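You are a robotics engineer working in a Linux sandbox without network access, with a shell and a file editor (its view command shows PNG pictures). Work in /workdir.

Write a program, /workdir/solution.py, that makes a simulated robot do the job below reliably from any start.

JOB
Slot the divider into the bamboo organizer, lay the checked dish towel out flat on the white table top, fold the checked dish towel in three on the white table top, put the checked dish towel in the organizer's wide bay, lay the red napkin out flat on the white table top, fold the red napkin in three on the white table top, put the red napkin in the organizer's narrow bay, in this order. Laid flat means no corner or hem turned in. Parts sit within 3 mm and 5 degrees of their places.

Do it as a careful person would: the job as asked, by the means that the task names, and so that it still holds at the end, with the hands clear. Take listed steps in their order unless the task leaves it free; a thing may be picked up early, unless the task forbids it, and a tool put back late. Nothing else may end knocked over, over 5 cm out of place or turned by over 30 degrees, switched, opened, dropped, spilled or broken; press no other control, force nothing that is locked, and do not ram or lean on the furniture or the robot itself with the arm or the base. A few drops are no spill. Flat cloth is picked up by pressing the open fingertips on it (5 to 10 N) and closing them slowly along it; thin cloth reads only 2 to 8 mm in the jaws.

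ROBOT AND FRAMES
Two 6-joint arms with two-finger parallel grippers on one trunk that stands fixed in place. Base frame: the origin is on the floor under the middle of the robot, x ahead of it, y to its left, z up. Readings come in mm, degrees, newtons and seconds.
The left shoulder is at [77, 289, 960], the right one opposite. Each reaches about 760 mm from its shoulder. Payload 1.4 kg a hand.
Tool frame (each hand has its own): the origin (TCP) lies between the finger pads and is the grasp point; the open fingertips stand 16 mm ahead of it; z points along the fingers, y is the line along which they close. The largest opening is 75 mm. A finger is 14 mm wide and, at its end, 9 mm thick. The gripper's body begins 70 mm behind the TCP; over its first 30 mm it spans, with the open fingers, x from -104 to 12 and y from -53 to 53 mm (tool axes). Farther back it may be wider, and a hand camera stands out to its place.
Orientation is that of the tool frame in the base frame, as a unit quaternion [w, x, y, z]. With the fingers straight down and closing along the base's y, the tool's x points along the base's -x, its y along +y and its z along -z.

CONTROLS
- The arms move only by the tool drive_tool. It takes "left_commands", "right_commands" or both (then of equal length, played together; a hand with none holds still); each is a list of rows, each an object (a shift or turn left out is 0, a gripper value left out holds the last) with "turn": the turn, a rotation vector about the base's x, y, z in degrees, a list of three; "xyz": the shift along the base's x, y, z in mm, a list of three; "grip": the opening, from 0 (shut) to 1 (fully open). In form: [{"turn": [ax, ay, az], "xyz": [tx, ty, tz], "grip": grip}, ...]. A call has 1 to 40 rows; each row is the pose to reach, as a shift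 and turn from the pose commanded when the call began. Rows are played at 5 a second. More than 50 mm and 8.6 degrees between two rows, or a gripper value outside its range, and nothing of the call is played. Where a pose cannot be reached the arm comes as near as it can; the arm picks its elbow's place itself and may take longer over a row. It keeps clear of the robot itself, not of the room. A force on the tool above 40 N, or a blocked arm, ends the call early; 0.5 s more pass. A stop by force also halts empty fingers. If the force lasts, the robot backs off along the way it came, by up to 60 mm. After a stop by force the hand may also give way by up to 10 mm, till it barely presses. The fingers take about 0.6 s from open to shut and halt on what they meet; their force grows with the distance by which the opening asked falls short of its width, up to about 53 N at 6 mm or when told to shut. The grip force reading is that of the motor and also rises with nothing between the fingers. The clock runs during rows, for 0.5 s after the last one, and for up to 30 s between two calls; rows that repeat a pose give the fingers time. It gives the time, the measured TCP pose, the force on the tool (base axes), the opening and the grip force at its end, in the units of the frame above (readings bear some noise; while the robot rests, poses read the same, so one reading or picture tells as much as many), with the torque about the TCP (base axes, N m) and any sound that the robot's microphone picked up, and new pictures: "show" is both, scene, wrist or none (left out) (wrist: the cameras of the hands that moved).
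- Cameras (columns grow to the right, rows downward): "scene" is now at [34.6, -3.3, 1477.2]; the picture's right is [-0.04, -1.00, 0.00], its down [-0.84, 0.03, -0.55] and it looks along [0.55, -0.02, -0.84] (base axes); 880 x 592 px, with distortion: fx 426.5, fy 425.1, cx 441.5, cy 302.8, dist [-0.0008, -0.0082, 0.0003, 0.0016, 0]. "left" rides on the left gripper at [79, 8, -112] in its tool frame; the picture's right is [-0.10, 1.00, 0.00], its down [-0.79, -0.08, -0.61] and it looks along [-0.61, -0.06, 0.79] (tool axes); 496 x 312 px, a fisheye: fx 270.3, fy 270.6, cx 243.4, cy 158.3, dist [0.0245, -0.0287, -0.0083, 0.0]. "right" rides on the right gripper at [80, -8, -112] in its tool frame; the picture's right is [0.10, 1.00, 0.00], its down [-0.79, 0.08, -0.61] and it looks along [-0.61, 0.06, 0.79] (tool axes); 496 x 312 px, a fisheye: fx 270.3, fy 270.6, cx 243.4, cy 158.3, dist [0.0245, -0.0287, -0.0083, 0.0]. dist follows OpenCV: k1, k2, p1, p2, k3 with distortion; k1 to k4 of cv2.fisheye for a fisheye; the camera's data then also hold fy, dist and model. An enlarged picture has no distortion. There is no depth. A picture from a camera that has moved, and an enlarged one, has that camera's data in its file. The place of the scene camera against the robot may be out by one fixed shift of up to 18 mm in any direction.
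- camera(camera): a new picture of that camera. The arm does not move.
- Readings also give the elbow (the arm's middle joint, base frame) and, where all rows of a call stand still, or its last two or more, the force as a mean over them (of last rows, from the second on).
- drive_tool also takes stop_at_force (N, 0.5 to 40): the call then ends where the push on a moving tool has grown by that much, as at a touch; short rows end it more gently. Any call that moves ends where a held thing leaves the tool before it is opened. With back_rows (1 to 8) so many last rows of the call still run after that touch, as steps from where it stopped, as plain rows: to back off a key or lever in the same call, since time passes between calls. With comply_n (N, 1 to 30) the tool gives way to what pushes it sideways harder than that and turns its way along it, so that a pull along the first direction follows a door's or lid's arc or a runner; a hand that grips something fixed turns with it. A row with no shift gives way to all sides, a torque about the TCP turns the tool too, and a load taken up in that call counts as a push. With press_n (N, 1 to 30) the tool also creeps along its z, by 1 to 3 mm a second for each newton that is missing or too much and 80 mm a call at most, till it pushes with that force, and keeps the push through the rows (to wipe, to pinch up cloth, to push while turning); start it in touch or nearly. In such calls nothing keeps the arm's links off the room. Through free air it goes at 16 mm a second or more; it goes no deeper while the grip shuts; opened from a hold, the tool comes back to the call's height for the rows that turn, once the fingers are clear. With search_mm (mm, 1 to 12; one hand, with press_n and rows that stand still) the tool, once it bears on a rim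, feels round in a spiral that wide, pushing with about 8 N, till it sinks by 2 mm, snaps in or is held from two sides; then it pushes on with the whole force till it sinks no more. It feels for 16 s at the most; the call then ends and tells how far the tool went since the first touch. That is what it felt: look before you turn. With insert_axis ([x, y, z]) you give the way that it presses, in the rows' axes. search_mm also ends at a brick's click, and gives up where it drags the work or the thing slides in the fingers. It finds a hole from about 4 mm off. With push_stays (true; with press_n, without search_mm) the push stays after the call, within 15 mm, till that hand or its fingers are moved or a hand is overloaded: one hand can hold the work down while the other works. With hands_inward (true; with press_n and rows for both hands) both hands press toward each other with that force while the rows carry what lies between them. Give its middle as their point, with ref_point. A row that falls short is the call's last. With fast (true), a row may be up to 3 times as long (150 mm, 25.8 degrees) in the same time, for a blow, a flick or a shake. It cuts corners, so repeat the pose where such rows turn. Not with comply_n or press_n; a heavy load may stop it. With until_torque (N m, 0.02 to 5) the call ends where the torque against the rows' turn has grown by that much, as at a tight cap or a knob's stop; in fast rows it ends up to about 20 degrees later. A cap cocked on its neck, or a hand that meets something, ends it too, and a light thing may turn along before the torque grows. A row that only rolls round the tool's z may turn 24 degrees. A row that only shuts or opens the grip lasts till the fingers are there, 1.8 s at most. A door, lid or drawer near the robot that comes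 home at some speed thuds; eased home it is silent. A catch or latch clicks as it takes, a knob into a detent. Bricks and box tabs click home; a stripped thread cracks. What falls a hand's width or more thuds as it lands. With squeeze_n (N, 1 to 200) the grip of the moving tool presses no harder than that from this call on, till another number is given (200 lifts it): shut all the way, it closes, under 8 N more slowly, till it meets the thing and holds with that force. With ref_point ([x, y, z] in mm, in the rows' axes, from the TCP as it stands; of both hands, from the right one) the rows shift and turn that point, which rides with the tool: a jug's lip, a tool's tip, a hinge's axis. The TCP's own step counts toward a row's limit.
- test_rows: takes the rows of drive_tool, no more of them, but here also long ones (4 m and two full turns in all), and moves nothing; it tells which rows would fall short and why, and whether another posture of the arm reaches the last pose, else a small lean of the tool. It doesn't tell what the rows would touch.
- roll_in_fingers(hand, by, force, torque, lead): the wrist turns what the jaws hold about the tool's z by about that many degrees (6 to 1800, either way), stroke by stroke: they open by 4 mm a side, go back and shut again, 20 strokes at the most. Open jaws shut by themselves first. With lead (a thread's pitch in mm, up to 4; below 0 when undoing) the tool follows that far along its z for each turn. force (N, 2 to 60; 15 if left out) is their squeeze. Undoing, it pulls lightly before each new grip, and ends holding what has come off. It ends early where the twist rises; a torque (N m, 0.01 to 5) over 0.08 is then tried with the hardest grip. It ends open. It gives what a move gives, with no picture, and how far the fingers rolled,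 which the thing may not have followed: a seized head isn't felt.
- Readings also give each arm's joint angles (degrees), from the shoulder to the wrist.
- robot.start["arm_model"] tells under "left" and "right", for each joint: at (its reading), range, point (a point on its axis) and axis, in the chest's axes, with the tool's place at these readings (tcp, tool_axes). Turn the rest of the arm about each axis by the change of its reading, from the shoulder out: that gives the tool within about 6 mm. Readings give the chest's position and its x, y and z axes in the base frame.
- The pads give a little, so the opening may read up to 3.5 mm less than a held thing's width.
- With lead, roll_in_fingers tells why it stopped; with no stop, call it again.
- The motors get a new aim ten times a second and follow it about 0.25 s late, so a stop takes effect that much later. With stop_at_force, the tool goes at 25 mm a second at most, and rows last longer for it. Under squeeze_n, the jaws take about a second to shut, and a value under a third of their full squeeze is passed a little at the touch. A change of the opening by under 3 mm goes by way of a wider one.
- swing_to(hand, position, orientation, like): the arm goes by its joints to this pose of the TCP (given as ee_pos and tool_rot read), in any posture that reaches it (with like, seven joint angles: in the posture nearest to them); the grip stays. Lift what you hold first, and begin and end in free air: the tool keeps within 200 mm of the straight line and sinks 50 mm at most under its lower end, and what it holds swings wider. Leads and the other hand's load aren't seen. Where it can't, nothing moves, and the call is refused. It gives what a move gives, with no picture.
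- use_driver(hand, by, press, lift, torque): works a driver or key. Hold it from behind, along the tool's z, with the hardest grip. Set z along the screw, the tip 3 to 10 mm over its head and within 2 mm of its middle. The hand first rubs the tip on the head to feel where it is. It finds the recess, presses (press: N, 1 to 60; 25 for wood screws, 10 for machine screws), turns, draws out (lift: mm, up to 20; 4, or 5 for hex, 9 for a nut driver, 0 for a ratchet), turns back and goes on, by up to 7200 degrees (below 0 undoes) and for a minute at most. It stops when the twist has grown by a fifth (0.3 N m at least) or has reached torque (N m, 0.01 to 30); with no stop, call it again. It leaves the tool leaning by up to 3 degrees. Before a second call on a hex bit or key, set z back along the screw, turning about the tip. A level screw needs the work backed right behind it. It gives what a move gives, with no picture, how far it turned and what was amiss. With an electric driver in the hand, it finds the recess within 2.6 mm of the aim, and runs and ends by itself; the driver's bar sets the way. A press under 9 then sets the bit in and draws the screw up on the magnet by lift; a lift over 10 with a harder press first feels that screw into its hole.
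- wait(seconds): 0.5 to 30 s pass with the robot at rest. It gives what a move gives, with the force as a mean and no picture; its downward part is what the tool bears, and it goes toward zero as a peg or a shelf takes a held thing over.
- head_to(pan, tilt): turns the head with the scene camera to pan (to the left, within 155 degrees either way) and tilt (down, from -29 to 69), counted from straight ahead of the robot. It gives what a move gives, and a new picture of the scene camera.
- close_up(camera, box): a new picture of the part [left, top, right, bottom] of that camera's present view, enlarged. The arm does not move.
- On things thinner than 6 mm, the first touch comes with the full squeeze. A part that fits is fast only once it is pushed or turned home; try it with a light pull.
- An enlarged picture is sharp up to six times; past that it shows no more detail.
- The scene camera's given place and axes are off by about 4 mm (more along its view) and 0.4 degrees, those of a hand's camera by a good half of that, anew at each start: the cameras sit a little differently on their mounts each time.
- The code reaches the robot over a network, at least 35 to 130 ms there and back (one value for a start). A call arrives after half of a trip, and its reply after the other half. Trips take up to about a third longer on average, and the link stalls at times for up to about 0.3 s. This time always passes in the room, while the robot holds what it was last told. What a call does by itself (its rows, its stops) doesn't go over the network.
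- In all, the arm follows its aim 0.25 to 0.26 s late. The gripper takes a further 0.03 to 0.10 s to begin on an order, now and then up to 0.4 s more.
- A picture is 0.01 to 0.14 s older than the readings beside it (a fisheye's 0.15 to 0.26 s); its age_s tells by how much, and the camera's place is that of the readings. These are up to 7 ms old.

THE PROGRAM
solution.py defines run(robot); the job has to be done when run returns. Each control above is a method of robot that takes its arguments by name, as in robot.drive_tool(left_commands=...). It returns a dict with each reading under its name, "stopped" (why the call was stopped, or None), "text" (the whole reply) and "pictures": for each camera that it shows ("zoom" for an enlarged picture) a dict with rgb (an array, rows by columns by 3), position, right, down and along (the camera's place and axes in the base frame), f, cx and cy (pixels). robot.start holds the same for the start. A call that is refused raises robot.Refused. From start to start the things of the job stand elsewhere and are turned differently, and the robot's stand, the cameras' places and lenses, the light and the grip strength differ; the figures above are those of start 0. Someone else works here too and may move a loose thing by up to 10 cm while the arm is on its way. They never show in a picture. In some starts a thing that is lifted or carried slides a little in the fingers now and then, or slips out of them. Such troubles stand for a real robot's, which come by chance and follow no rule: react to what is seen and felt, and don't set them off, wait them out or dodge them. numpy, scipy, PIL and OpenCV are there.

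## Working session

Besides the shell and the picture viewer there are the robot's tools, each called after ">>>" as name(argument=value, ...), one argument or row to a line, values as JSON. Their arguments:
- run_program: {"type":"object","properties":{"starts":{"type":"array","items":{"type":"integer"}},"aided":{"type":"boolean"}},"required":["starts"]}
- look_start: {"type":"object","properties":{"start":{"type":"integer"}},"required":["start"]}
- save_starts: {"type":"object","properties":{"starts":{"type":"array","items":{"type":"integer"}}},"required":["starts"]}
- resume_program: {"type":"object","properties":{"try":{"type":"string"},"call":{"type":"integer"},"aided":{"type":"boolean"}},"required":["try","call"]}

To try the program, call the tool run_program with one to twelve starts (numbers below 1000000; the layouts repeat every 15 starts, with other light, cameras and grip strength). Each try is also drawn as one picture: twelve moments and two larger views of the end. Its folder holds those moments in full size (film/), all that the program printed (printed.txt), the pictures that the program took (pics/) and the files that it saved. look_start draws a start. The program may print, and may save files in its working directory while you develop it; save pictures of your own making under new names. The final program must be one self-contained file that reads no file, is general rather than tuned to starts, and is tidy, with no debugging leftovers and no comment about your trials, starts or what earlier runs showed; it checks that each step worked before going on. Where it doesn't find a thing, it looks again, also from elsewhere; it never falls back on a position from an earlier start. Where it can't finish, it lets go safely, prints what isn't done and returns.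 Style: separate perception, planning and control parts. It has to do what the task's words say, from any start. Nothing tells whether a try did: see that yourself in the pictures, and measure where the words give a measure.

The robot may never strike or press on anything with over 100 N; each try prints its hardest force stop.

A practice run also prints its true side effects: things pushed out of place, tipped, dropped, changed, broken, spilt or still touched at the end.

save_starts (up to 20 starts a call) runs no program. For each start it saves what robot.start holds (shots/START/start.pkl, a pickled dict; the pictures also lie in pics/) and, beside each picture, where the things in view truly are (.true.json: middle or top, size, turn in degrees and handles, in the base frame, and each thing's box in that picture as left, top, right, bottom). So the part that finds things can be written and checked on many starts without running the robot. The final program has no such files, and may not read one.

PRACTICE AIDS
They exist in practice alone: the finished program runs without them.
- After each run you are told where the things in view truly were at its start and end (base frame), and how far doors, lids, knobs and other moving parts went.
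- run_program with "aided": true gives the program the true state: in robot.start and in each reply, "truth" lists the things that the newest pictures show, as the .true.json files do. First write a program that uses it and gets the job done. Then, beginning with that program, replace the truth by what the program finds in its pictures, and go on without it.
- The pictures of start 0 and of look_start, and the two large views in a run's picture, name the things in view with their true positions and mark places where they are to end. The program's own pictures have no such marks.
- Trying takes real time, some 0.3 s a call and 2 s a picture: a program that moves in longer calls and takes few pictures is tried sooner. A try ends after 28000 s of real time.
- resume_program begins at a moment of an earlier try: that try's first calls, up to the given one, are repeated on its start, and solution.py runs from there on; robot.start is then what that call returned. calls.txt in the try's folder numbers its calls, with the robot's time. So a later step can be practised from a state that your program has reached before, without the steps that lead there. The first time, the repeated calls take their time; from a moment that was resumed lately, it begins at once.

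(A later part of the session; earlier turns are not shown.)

View /workdir/dev/m0.png

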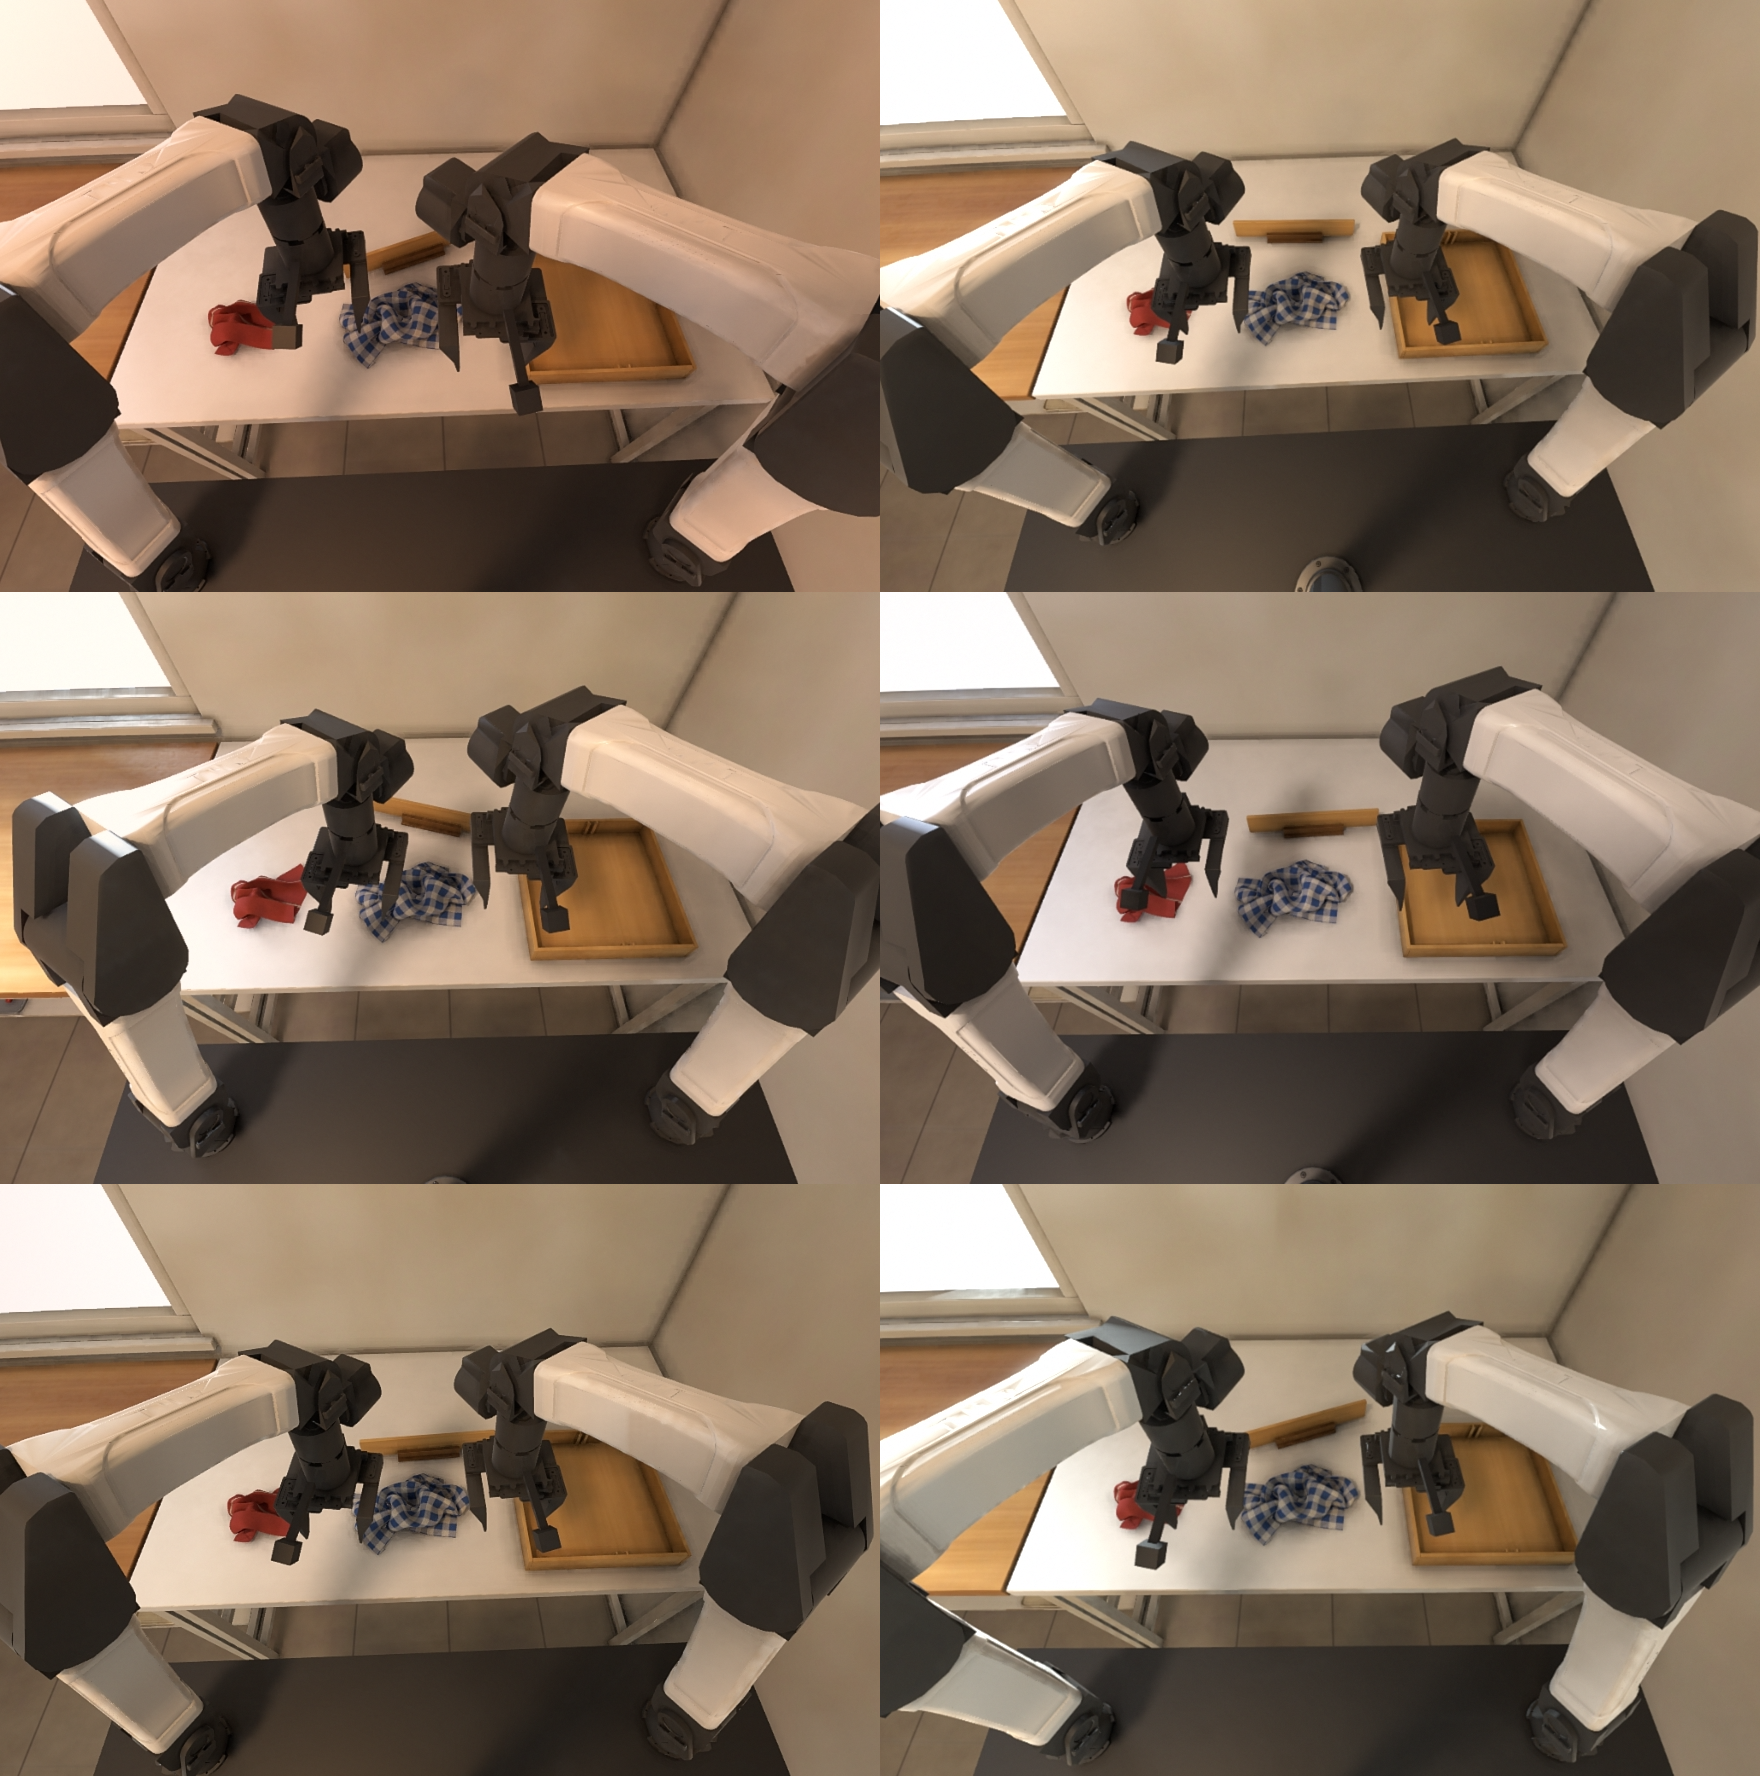

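View /workdir/dev/m1.png

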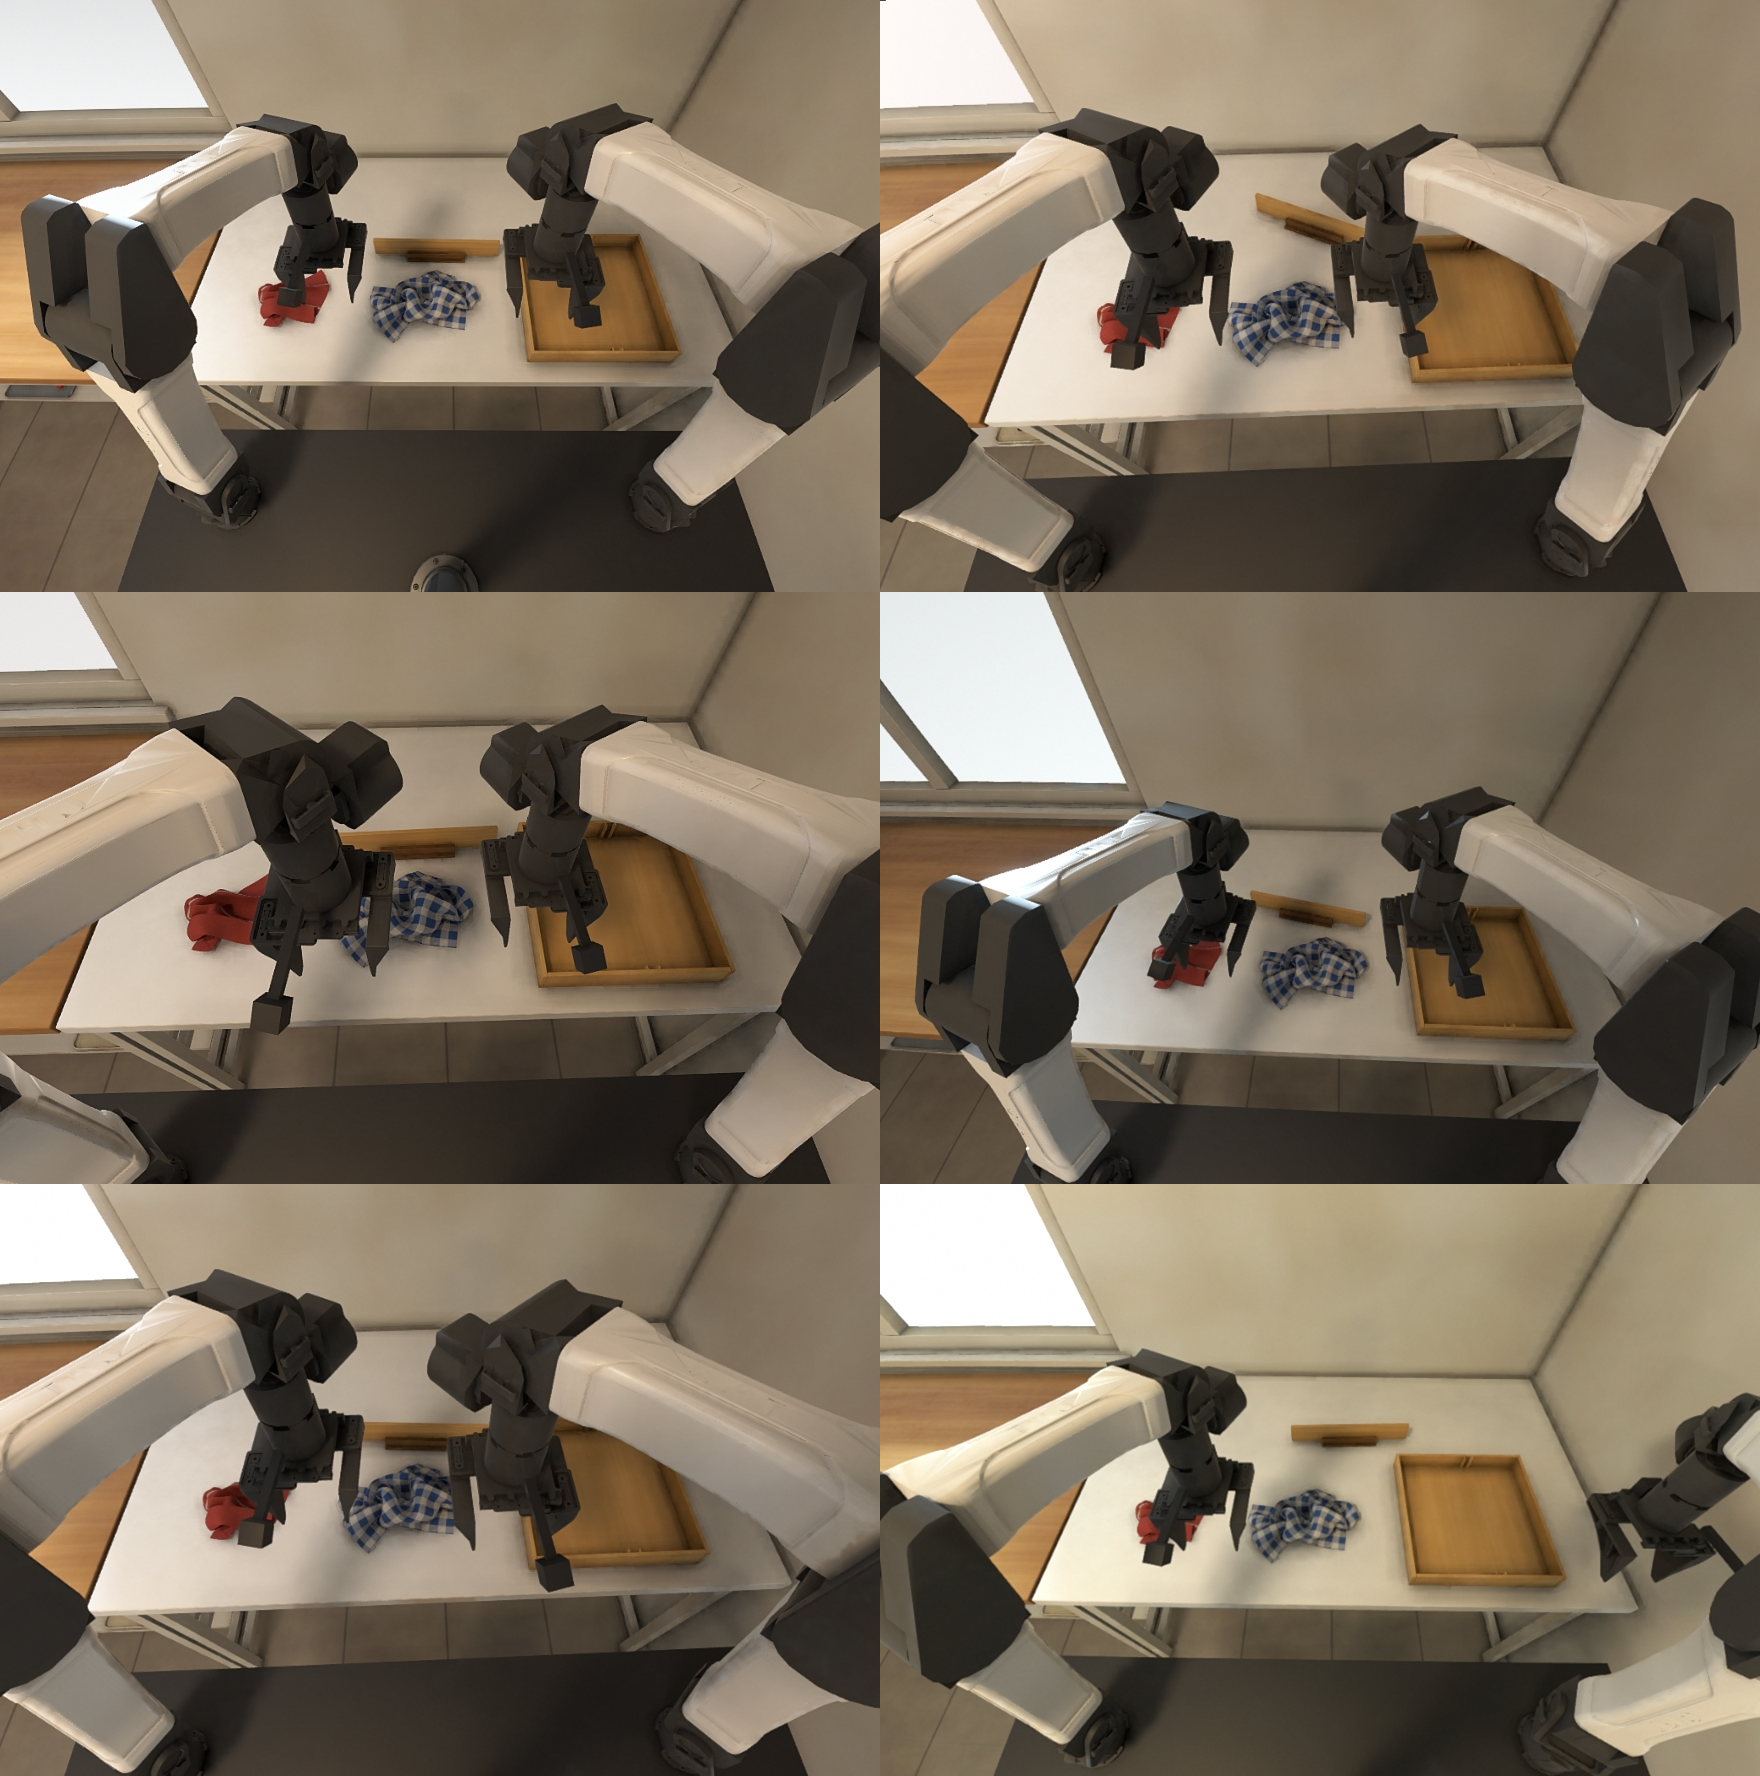

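```bash
cd /workdir; cat > solution.py <<'EOF'
import numpy as np, time, os, pickle
from scipy.spatial.transform import Rotation as R
from PIL import Image

def q2R(q): return R.from_quat([q[1],q[2],q[3],q[0]])
DOWN=R.from_matrix(np.array([[-1,0,0],[0,1,0],[0,0,-1.]]))
def run(robot):
    print(os.getcwd(), os.listdir('.'), os.cpu_count())
    st=robot.start
    print(st.keys()); print(st.get('truth'))
    def go(st,targets,grip=None,step=45,**kw):
        n=1; D={}
        for h,(p,rot) in targets.items():
            d=np.array(p)-np.array(st[h+'_ee_pos']); r=np.degrees((rot*q2R(st[h+'_tool_rot']).inv()).as_rotvec())
            D[h]=(d,r); n=max(n,int(np.ceil(np.linalg.norm(d)/step)),int(np.ceil(np.linalg.norm(r)/8)))
        a={h+'_commands':[dict(xyz=(d*(i+1)/n).tolist(),turn=(r*(i+1)/n).tolist()) for i in range(n)] for h,(d,r) in D.items()}
        t=time.time(); o=robot.drive_tool(**a,**kw); print('real',time.time()-t); print(o['text']); return o
    st=go(st,{'left':([250,480,1050],DOWN),'right':([250,-480,1050],DOWN)},show='both')
    t=time.time(); o=robot.head_to(pan=0,tilt=58); print('real',time.time()-t, o['text'], o.keys())
    for b in ([180,150,720,450],[330,240,500,380],[200,260,350,380],[520,200,720,400],[560,200,640,260]):
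        t=time.time(); o=robot.close_up(camera='scene',box=b); print('real',time.time()-t,o['text'],o.keys())
        print({k:(v.shape if k=='rgb' else v) for k,v in o['pictures']['zoom'].items()})
    print(o.get('truth'))
    t=time.time(); o=robot.wait(seconds=5); print('real wait',time.time()-t, o['text'])
    o=robot.test_rows(left_commands=[dict(xyz=[500,-300,-300])]); print(o)
EOF
```

```text
(no output)
```

>>> run_program(
  starts=[0],
  aided=true,
)

```text
start 0: the program ran to its end; ended at 10 s after 9 calls; force stops 0; side effects: none; picture: runs/002_start0/film.png
truly, at the start (base frame, mm): bamboo divider middle [633.0, 25.0, 772.0], turned -69.0 degrees; checked dish towel middle [470.0, 50.0, 759.0]; white table top top [635.0, -22.0, 740.0], turned 90.0 degrees; organizer's wide bay top [485.0, -260.0, 744.0], turned 0.0 degrees; red napkin middle [466.0, 354.0, 762.0]; organizer's narrow bay top [485.0, -406.0, 744.0], turned 0.0 degrees; bamboo organizer middle [485.0, -322.0, 762.0], turned 0.0 degrees; slotted rest middle [633.0, 25.0, 751.0], turned -69.0 degrees
truly, at the end (base frame, mm): bamboo divider middle [633.0, 25.0, 772.0], turned -69.0 degrees; checked dish towel middle [470.0, 50.0, 759.0]; white table top top [635.0, -22.0, 740.0], turned 90.0 degrees; organizer's wide bay top [485.0, -260.0, 744.0], turned 0.0 degrees; red napkin middle [466.0, 354.0, 762.0]; organizer's narrow bay top [485.0, -406.0, 744.0], turned 0.0 degrees; bamboo organizer middle [485.0, -322.0, 762.0], turned 0.0 degrees
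564.0, 294.0, 746.0], [516.0, 414.0, 753.0]], 'top_z': 804.0}, {'name': "organizer's narrow bay", 'top': [485.0, -406.0, 744.0], 'size': [298.0, 115.0], 'yaw': 0.0}, {'name': 'bamboo organizer', 'centre': [485.0, -322.0, 762.0], 'size': [314.0, 298.0, 45.0], 'yaw': 0.0, 'tilt': 0, 'foot_top_z': [740.0, 785.0]}]
real wait 3.3139896392822266 time: 9.7
left_ee_pos: [267.2, 389.8, 1035.2]
left_tool_rot: [0.003, -0.002, 1.0, 0.003]
left_wrist_force: [-1.5, 0.0, -0.2]
left_mean force: [-1.25, -0.46, -0.8]
left_ft_torque: [0.04, -0.06, -0.01]
left_opening: 75.0
left_finger_force: 0.1
left_joint angles: [-19.6, -0.4, 0.0, 92.4, 87.6, 90.1, -19.4]
left_elbow: [78.0, 304.5, 1224.7]
right_ee_pos: [254.0, -370.1, 1033.8]
right_tool_rot: [0.004, 0.003, 1.0, -0.004]
right_wrist_force: [0.3, 0.2, -0.8]
right_mean force: [-1.2, 0.34, -0.91]
right_ft_torque: [0.03, 0.01, -0.03]
right_opening: 75.0
right_finger_force: 0.0
right_joint angles: [-16.3, -4.6, 0.0, 96.6, 87.4, 90.3, -15.9]
right_elbow: [60.9, -300.7, 1223.9]
chest position: [-0.1, 0.1, 960.0]
chest axes: [[1.0, 0.0, 0.0], [0.0, 1.0, 0.0], [0.0, 0.0, 1.0]]
head pan, tilt: [0.0, 58.0]
{'stopped': None, 'text': 'left hand would fall short: row 1 (row 1: joint 4 at its end (1 is at the shoulder); short by 317.0 mm and 0.0 degrees; no clear posture reaches the last pose from here)', 'left hand would fall short': 'row 1 (row 1: joint 4 at its end (1 is at the shoulder); short by 317.0 mm and 0.0 degrees; no clear posture reaches the last pose from here)', 'truth': [{'name': 'bamboo divider', 'centre': [633.0, 25.0, 772.0], 'size': [298.0, 8.0, 52.0], 'yaw': -69.0, 'tilt': 0, 'foot_top_z': [746.0, 798.0]}, {'name': 'checked dish towel', 'centre': [470.0, 50.0, 759.0], 'corners': [[371.0, 108.0, 741.0], [403.0, -45.0, 741.0], [545.0,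 -16.0, 748.0], [517.0, 165.0, 743.0]], 'top_z': 799.0}, {'name': 'white table top', 'top': [635.0, -22.0, 740.0], 'size': [1180.0, 680.0], 'yaw': 90.0}, {'name': "organizer's wide bay", 'top': [485.0, -260.0, 744.0], 'size': [298.0, 161.0], 'yaw': 0.0}, {'name': 'red napkin', 'centre': [466.0, 354.0, 762.0], 'corners': [[414.0, 399.0, 741.0], [418.0, 287.0, 741.0], [564.0, 294.0, 746.0], [516.0, 414.0, 753.0]], 'top_z': 804.0}, {'name': "organizer's narrow bay", 'top': [485.0, -406.0, 744.0], 'size': [298.0, 115.0], 'yaw': 0.0}, {'name': 'bamboo organizer', 'centre': [485.0, -322.0, 762.0], 'size': [314.0, 298.0, 45.0], 'yaw': 0.0, 'tilt': 0, 'foot_top_z': [740.0, 785.0]}], 'pictures': {}}
```

```bash
cd /workdir; ls -R runs | head -60; cut -c1-400 runs/002_start0/printed.txt | head -90; cat runs/002_start0/calls.txt | cut -c1-200
```

```text
runs:
002_start0

runs/002_start0:
calls.txt
film
film.png
pics
printed.txt
solution.py

runs/002_start0/film:
00_0s.png
01_0s.png
02_2s.png
03_2s.png
04_2s.png
05_3s.png
06_3s.png
07_10s.png
08_10s.png
09_10s.png
10_10s.png
11_10s.png

runs/002_start0/pics:
000_left.json
000_left.png
000_right.json
000_right.png
000_scene.json
000_scene.png
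001_left.json
001_left.png
001_right.json
001_right.png
001_scene.json
001_scene.png
002_scene.json
002_scene.png
003_zoom.json
003_zoom.png
004_zoom.json
004_zoom.png
005_zoom.json
005_zoom.png
006_zoom.json
006_zoom.png
007_zoom.json
007_zoom.png
/workdir/runs/002_start0 ['.link', 'solution.py', 'printed.txt', 'pics'] 2
dict_keys(['stopped', 'text', 'time', 'left_ee_pos', 'left_tool_rot', 'left_wrist_force', 'left_ft_torque', 'left_opening', 'left_finger_force', 'left_joint angles', 'left_elbow', 'right_ee_pos', 'right_tool_rot', 'right_wrist_force', 'right_ft_torque', 'right_opening', 'right_finger_force', 'right_joint angles', 'right_elbow', 'chest position', 'chest axes', 'head pan, tilt', 'truth', 'pictures',
[{'name': 'bamboo divider', 'centre': [633.0, 25.0, 772.0], 'size': [298.0, 8.0, 52.0], 'yaw': -69.0, 'tilt': 0, 'foot_top_z': [746.0, 798.0]}, {'name': 'checked dish towel', 'centre': [470.0, 50.0, 759.0], 'corners': [[371.0, 108.0, 741.0], [403.0, -45.0, 741.0], [545.0, -16.0, 748.0], [517.0, 165.0, 743.0]], 'top_z': 799.0}, {'name': 'white table top', 'top': [635.0, -22.0, 740.0], 'size': [1180
real 5.1958396434783936
time: 2.0
left_ee_pos: [266.9, 389.7, 1035.0]
left_tool_rot: [0.003, -0.002, 1.0, 0.002]
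left_wrist_force: [-1.5, -1.5, -2.5]
left_ft_torque: [0.03, 0.0, 0.03]
left_opening: 75.0
left_finger_force: 0.0
left_joint angles: [-19.6, -0.5, 0.0, 92.5, 87.6, 90.1, -19.5]
left_elbow: [78.0, 304.5, 1224.7]
left hand out of reach, approached as far as the arm can: row 7 (row 7: joint 4 at its end (1 is at the shoulder); short by 11.0 mm and 0.0 degrees)
right_ee_pos: [253.8, -370.0, 1033.7]
right_tool_rot: [0.004, 0.003, 1.0, -0.004]
right_wrist_force: [-2.0, 0.2, -1.4]
right_ft_torque: [-0.04, 0.04, -0.04]
right_opening: 75.0
right_finger_force: 0.1
right_joint angles: [-16.3, -4.7, 0.0, 96.7, 87.4, 90.3, -15.9]
right_elbow: [60.9, -300.7, 1223.9]
right hand out of reach, approached as far as the arm can: row 7 (row 7: joint 4 at its end (1 is at the shoulder); short by 23.0 mm and 0.0 degrees)
left joints allow a turn about the tool's z of: [60.0, -100.0]
right joints allow a turn about the tool's z of: [80.0, -40.0]
chest position: [-0.1, 0.1, 960.0]
chest axes: [[1.0, 0.0, 0.0], [0.0, 1.0, 0.0], [0.0, 0.0, 1.0]]
head pan, tilt: [-2.4, 56.8]
real 2.694397449493408 time: 3.3
left_ee_pos: [267.0, 389.8, 1035.1]
left_tool_rot: [0.003, -0.002, 1.0, 0.003]
left_wrist_force: [-1.3, -0.9, -1.2]
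left_ft_torque: [0.05, -0.02, 0.0]
left_opening: 75.0
left_finger_force: 0.0
left_joint angles: [-19.6, -0.5, 0.0, 92.4, 87.6, 90.1, -19.4]
left_elbow: [78.0, 304.5, 1224.7]
right_ee_pos: [253.9, -370.1, 1033.7]
right_tool_rot: [0.004, 0.003, 1.0, -0.004]
right_wrist_force: [-1.5, 0.2, -1.4]
right_ft_torque: [-0.03, -0.02, 0.0]
right_opening: 75.0
right_finger_force: 0.1
right_joint angles: [-16.3, -4.7, 0.0, 96.7, 87.4, 90.3, -15.9]
right_elbow: [60.9, -300.7, 1223.9]
chest position: [-0.1, 0.1, 960.0]
chest axes: [[1.0, 0.0, 0.0], [0.0, 1.0, 0.0], [0.0, 0.0, 1.0]]
head pan, tilt: [0.0, 58.0] dict_keys(['stopped', 'text', 'time', 'left_ee_pos', 'left_tool_rot', 'left_wrist_force', 'left_ft_torque', 'left_opening', 'left_finger_force', 'left_joint angles', 'left_elbow', 'right_ee_pos', 'right_tool_rot', 'right_wrist_force', 'right_ft_torque', 'right_opening', 'right_finger_force', 'right_joint angles', 'right_elbow', 'chest position', 'chest axes', 'head pan,
real 1.4205284118652344 1.63 times; it has an f, cx and cy of its own dict_keys(['stopped', 'text', '1.63 times; it has an f, cx and cy of its own', 'truth', 'pictures'])
{'position': array([  33.1,    0. , 1475.6]), 'right': array([ 6.e-04, -1.e+00,  0.e+00]), 'down': array([-8.48e-01, -5.00e-04, -5.30e-01]), 'along': array([ 5.30e-01,  3.00e-04, -8.48e-01]), 'f': 693.1, 'cx': 427.5, 'cy': 297.9, 'age_s': 0.04, 'rgb': (587, 880, 3)}
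real 1.324181318283081 4.17 times; it has an f, cx and cy of its own dict_keys(['stopped', 'text', '4.17 times; it has an f, cx and cy of its own', 'truth', 'pictures'])
{'position': array([  33.1,    0. , 1475.6]), 'right': array([ 6.e-04, -1.e+00,  0.e+00]), 'down': array([-8.48e-01, -5.00e-04, -5.30e-01]), 'along': array([ 5.30e-01,  3.00e-04, -8.48e-01]), 'f': 1779.4, 'cx': 550.9, 'cy': 263.0, 'age_s': 0.043, 'rgb': (587, 880, 3)}
real 1.2481353282928467 4.86 times; it has an f, cx and cy of its own dict_keys(['stopped', 'text', '4.86 times; it has an f, cx and cy of its own', 'truth', 'pictures'])
{'position': array([  33.1,    0. , 1475.6]), 'right': array([ 6.e-04, -1.e+00,  0.e+00]), 'down': array([-8.48e-01, -5.00e-04, -5.30e-01]), 'along': array([ 5.30e-01,  3.00e-04, -8.48e-01]), 'f': 2071.9, 'cx': 1251.3, 'cy': 209.5, 'age_s': 0.026, 'rgb': (587, 880, 3)}
real 1.321605920791626 2.92 times; it has an f, cx and cy of its own dict_keys(['stopped', 'text', '2.92 times; it has an f, cx and cy of its own', 'truth', 'pictures'])
{'position': array([  33.1,    0. , 1475.6]), 'right': array([ 6.e-04, -1.e+00,  0.e+00]), 'down': array([-8.48e-01, -5.00e-04, -5.30e-01]), 'along': array([ 5.30e-01,  3.00e-04, -8.48e-01]), 'f': 1246.7, 'cx': -81.3, 'cy': 301.6, 'age_s': 0.043, 'rgb': (587, 880, 3)}
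real 1.1347312927246094 9.74 times; it has an f, cx and cy of its own dict_keys(['stopped', 'text', '9.74 times; it has an f, cx and cy of its own', 'truth', 'pictures'])
{'position': array([  33.1,    0. , 1475.6]), 'right': array([ 6.e-04, -1.e+00,  0.e+00]), 'down': array([-8.48e-01, -5.00e-04, -5.30e-01]), 'along': array([ 5.30e-01,  3.00e-04, -8.48e-01]), 'f': 4152.7, 'cx': -1101.4, 'cy': 1004.1, 'age_s': 0.05, 'rgb': (587, 880, 3)}
[{'name': 'bamboo divider', 'centre': [633.0, 25.0, 772.0], 'size': [298.0, 8.0, 52.0], 'yaw': -69.0, 'tilt': 0, 'foot_top_z': [746.0, 798.0]}, {'name': 'checked dish towel', 'centre': [470.0, 50.0, 759.0], 'corners': [[371.0, 108.0, 741.0], [403.0, -45.0, 741.0], [545.0, -16.0, 748.0], [517.0, 165.0, 743.0]], 'top_z': 799.0}, {'name': 'white table top', 'top': [635.0, -22.0, 740.0], 'size': [1180
real wait 3.3139896392822266 time: 9.7
left_ee_pos: [267.2, 389.8, 1035.2]
left_tool_rot: [0.003, -0.002, 1.0, 0.003]
left_wrist_force: [-1.5, 0.0, -0.2]
left_mean force: [-1.25, -0.46, -0.8]
left_ft_torque: [0.04, -0.06, -0.01]
left_opening: 75.0
left_finger_force: 0.1
left_joint angles: [-19.6, -0.4, 0.0, 92.4, 87.6, 90.1, -19.4]
left_elbow: [78.0, 304.5, 1224.7]
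right_ee_pos: [254.0, -370.1, 1033.8]
right_tool_rot: [0.004, 0.003, 1.0, -0.004]
right_wrist_force: [0.3, 0.2, -0.8]
right_mean force: [-1.2, 0.34, -0.91]
right_ft_torque: [0.03, 0.01, -0.03]
right_opening: 75.0
right_finger_force: 0.0
right_joint angles: [-16.3, -4.6, 0.0, 96.6, 87.4, 90.3, -15.9]
right_elbow: [60.9, -300.7, 1223.9]
chest position: [-0.1, 0.1, 960.0]
chest axes: [[1.0, 0.0, 0.0], [0.0, 1.0, 0.0], [0.0, 0.0, 1.0]]
head pan, tilt: [0.0, 58.0]
{'stopped': None, 'text': 'left hand would fall short: row 1 (row 1: joint 4 at its end (1 is at the shoulder); short by 317.0 mm and 0.0 degrees; no clear posture reaches the last pose from here)', 'left hand would fall short': 'row 1 (row 1: joint 4 at its end (1 is at the shoulder); short by 317.0 mm and 0.0 degrees; no clear posture reaches the last pose from here)', 'truth': [{'name': 'bamboo
1 2.0 s drive_tool
2 3.3 s head_to
3 3.5 s close_up
4 3.6 s close_up
5 3.8 s close_up
6 3.9 s close_up
7 4.1 s close_up
8 9.7 s wait
9 9.8 s test_rows
```

View /workdir/runs/002_start0/pics/003_zoom.png

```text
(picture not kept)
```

View /workdir/runs/002_start0/pics/004_zoom.png

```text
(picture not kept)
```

View /workdir/runs/002_start0/pics/005_zoom.png

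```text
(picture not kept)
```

View /workdir/runs/002_start0/pics/006_zoom.png

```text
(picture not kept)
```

View /workdir/runs/002_start0/film.png

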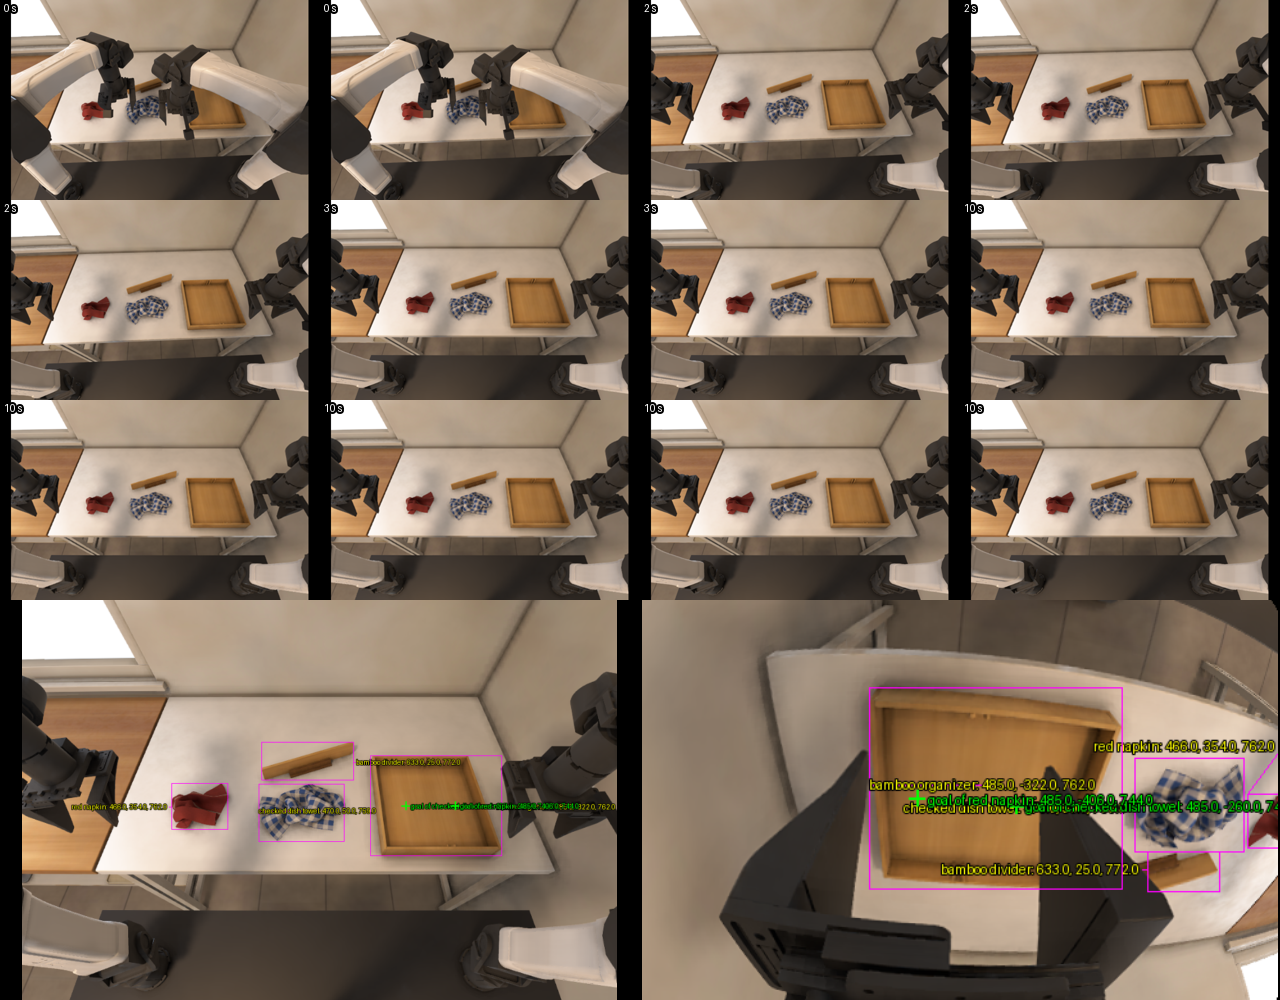

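```bash
cd /workdir; cat > dev/kin.py <<'EOF'
import numpy as np, pickle
from scipy.spatial.transform import Rotation as R
from scipy.optimize import least_squares
class Arm:
    def __init__(s,m,chest=(0,0,960)):
        k=[0,1,3,4,5,6]
        s.at=np.array(m['at'])[k]; s.rng=np.array(m['range'])[k]; s.pt=np.array(m['point'])[k]+chest; s.ax=np.array(m['axis'])[k]
        s.ax/=np.linalg.norm(s.ax,axis=1)[:,None]
        s.tcp=np.array(m['tcp'])+chest; s.rot=R.from_matrix(np.array(m['tool_axes']).T).as_matrix()
    def fk(s,q,pts=False):
        M=np.eye(3); t=np.zeros(3); P=[]
        for a,p,d in zip(s.ax,s.pt,np.radians(q-s.at)):
            P.append(M@p+t)
            K=np.array([[0,-a[2],a[1]],[a[2],0,-a[0]],[-a[1],a[0],0]]); Q=np.eye(3)+np.sin(d)*K+(1-np.cos(d))*K@K
            t=M@(p-Q@p)+t; M=M@Q
        if pts: return P
        return M@s.tcp+t, M@s.rot
    def ik(s,p,rot,q0=None):
        q0=np.clip(s.at if q0 is None else q0,s.rng[:,0]+.1,s.rng[:,1]-.1)
        def f(q):
            a,b=s.fk(q); return np.r_[a-p,300*R.from_matrix(b@rot.T).as_rotvec()]
        o=least_squares(f,q0,bounds=(s.rng[:,0],s.rng[:,1]),xtol=1e-4,ftol=1e-6)
        return o.x,np.linalg.norm(o.fun)
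DOWN=np.array([[-1,0,0],[0,1,0],[0,0,-1.]])
if __name__=='__main__':
    d=pickle.load(open('shots/0/start.pkl','rb'))
    A=Arm(d['arm_model']['left'])
    print(np.round(A.fk(np.array([0,0,90,90,90,0.]),True),1), A.fk(np.array([0,0,90,90,90,0.])))
    print(A.fk(np.array([-19.6,-0.4,92.4,87.6,90.1,-19.4])))
    for tilt in (-20,0,15,30,45,60,75,90):
        print('tilt',tilt)
        rot=R.from_euler('y',-tilt,degrees=True).as_matrix()@DOWN
        for z in (756,800,900,1000,1100,1200,1300):
            ok=[r for r in range(100,860,20) if A.ik(np.array([60+r,300,z]),rot,np.array([0,30,80,60,90,0.]))[1]<1]
            print('  z',z,(ok[0],ok[-1]) if ok else None,end='')
        print()
EOF
python3 dev/kin.py
```

```text
[[  60.   300.   919.1]
 [  80.   300.   960. ]
 [  80.   300.  1224. ]
 [ 325.   300.  1284.1]
 [ 364.5  300.  1210. ]
 [ 325.   300.  1174.8]] (array([ 281.01193843,  300.05185796, 1043.7523429 ]), array([[-9.99999999e-01, -2.80168216e-05, -2.21416955e-05],
       [-2.80190219e-05,  9.99999995e-01,  9.93783263e-05],
       [ 2.21389111e-05,  9.93789466e-05, -9.99999995e-01]]))
(array([ 267.22898573,  389.66667174, 1034.90026218]), array([[-0.99997611, -0.00353708,  0.00593817],
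       [-0.00351298,  0.99998557,  0.004064  ],
       [-0.00595246,  0.00404304, -0.99997411]]))
tilt -20
  z 756 (100, 400)  z 800 (100, 380)  z 900 (100, 320)  z 1000 None  z 1100 None  z 1200 None  z 1300 None
tilt 0
  z 756 (100, 480)  z 800 (100, 480)  z 900 (100, 440)  z 1000 (100, 340)  z 1100 None  z 1200 None  z 1300 None
tilt 15
  z 756 (120, 540)  z 800 (100, 540)  z 900 (100, 520)  z 1000 (100, 460)  z 1100 None  z 1200 None  z 1300 None
tilt 30
  z 756 (200, 600)  z 800 (160, 600)  z 900 (100, 580)  z 1000 (100, 540)  z 1100 (120, 460)  z 1200 None  z 1300 None
tilt 45
  z 756 (260, 660)  z 800 (240, 660)  z 900 (120, 640)  z 1000 (100, 600)  z 1100 (100, 540)  z 1200 (180, 420)  z 1300 None
tilt 60
  z 756 (320, 720)  z 800 (300, 720)  z 900 (180, 700)  z 1000 (120, 680)  z 1100 (100, 620)  z 1200 (100, 520)  z 1300 (240, 340)
tilt 75
  z 756 (460, 740)  z 800 (420, 740)  z 900 (320, 740)  z 1000 (200, 720)  z 1100 (100, 680)  z 1200 (100, 620)  z 1300 (100, 500)
tilt 90
  z 756 (580, 740)  z 800 (560, 760)  z 900 (480, 760)  z 1000 (240, 760)  z 1100 (180, 740)  z 1200 (100, 680)  z 1300 (100, 600)
```

```bash
cd /workdir; cat > dev/divreach.py <<'EOF'
import sys; sys.path.insert(0,'dev')
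from kin import *
import json
d=pickle.load(open('shots/0/start.pkl','rb'))
A={h:Arm(d['arm_model'][h]) for h in('left','right')}
L={0:(633,25,-69),1:(677,41,-92),2:(674,7,-107),3:(653,1,-86),6:(610,19,-91),7:(704,-12,-117),9:(628,69,-102),11:(722,-64,-88),13:(693,1,-64),14:(673,-45,-90)}
for k,(x,y,yaw) in L.items():
    u=np.array([np.cos(np.radians(yaw)),np.sin(np.radians(yaw)),0]); n=np.cross([0,0,1],u)  # n ~ +x
    print(k,(x,y,yaw))
    for h in A:
        sg=1 if h=='right' else -1
        out=[]
        for s in (0,60,130):
            p=np.array([x,y,790])+sg*s*u
            best=None
            for lean in range(0,70,5):
                for th in (0,15,30,45,60,-15,-30):
                    for flip in (1,-1):
                        z0=np.cos(np.radians(th))*np.array([0,0,-1.])-sg*np.sin(np.radians(th))*u
                        Q=R.from_rotvec(np.radians(lean)*np.cross([0,0,-1],n)).as_matrix()
                        z=Q@z0; yv=Q@n*flip; M=np.c_[np.cross(yv,z),yv,z]
                        az=np.degrees(np.arctan2(p[1]+sg*300,p[0]-60))*sg
                        q,e=A[h].ik(p,M,np.array([az,70,40,30,90,80.*flip*sg]))
                        if e>1:
                            q,e=A[h].ik(p,M,np.array([az,70,40,30,90,-80.*flip*sg]))
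                        if e<1: best=(s,lean,th,flip); break
                    if best:break
                if best:break
            out.append(best)
        print('   ',h,out)
EOF
time python3 dev/divreach.py
```

```text
0 (633, 25, -69)
    left [(0, 0, 45, 1), (60, 0, 45, 1), (130, 0, 30, 1)]
    right [(0, 30, 0, 1), (60, 30, 0, 1), (130, 30, 0, -1)]
1 (677, 41, -92)
    left [(0, 30, 15, -1), (60, 25, 15, -1), (130, 25, 0, -1)]
    right [(0, 30, 60, -1), (60, 25, 45, -1), (130, 20, 45, -1)]
2 (674, 7, -107)
    left [(0, 35, 30, 1), (60, 35, 0, -1), (130, 35, 0, 1)]
    right [(0, 10, 60, -1), (60, 0, 60, -1), (130, 0, 30, 1)]
3 (653, 1, -86)
    left [(0, 15, 60, 1), (60, 10, 60, 1), (130, 10, 45, 1)]
    right [(0, 25, 45, -1), (60, 25, 0, 1), (130, 20, 30, -1)]
6 (610, 19, -91)
    left [(0, 5, 60, 1), (60, 5, 45, 1), (130, 5, 30, -1)]
    right [(0, 5, 60, -1), (60, 0, 60, 1), (130, 0, 60, -1)]
7 (704, -12, -117)
    left [(0, 50, 0, 1), (60, 50, 0, 1), (130, 55, 0, 1)]
    right [(0, 15, 60, -1), (60, 0, 60, -1), (130, 0, 45, -1)]
9 (628, 69, -102)
    left [(0, 20, 0, -1), (60, 20, 0, 1), (130, 20, 0, 1)]
    right [(0, 5, 60, -1), (60, 0, 60, -1), (130, 0, 45, -1)]
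11 (722, -64, -88)
    left [(0, 60, 45, 1), (60, 45, 45, 1), (130, 35, 45, 1)]
    right [(0, 40, 30, -1), (60, 40, 0, 1), (130, 35, 0, 1)]
13 (693, 1, -64)
    left [(0, 10, 60, 1), (60, 0, 60, 1), (130, 0, 45, 1)]
    right [(0, 45, 0, 1), (60, 45, 0, -1), (130, 45, -30, 1)]
14 (673, -45, -90)
    left [(0, 35, 45, 1), (60, 25, 60, 1), (130, 25, 15, -1)]
    right [(0, 25, 45, -1), (60, 25, 0, 1), (130, 20, 30, -1)]
real	3m56.304s
user	3m56.121s
sys	0m0.236s
```

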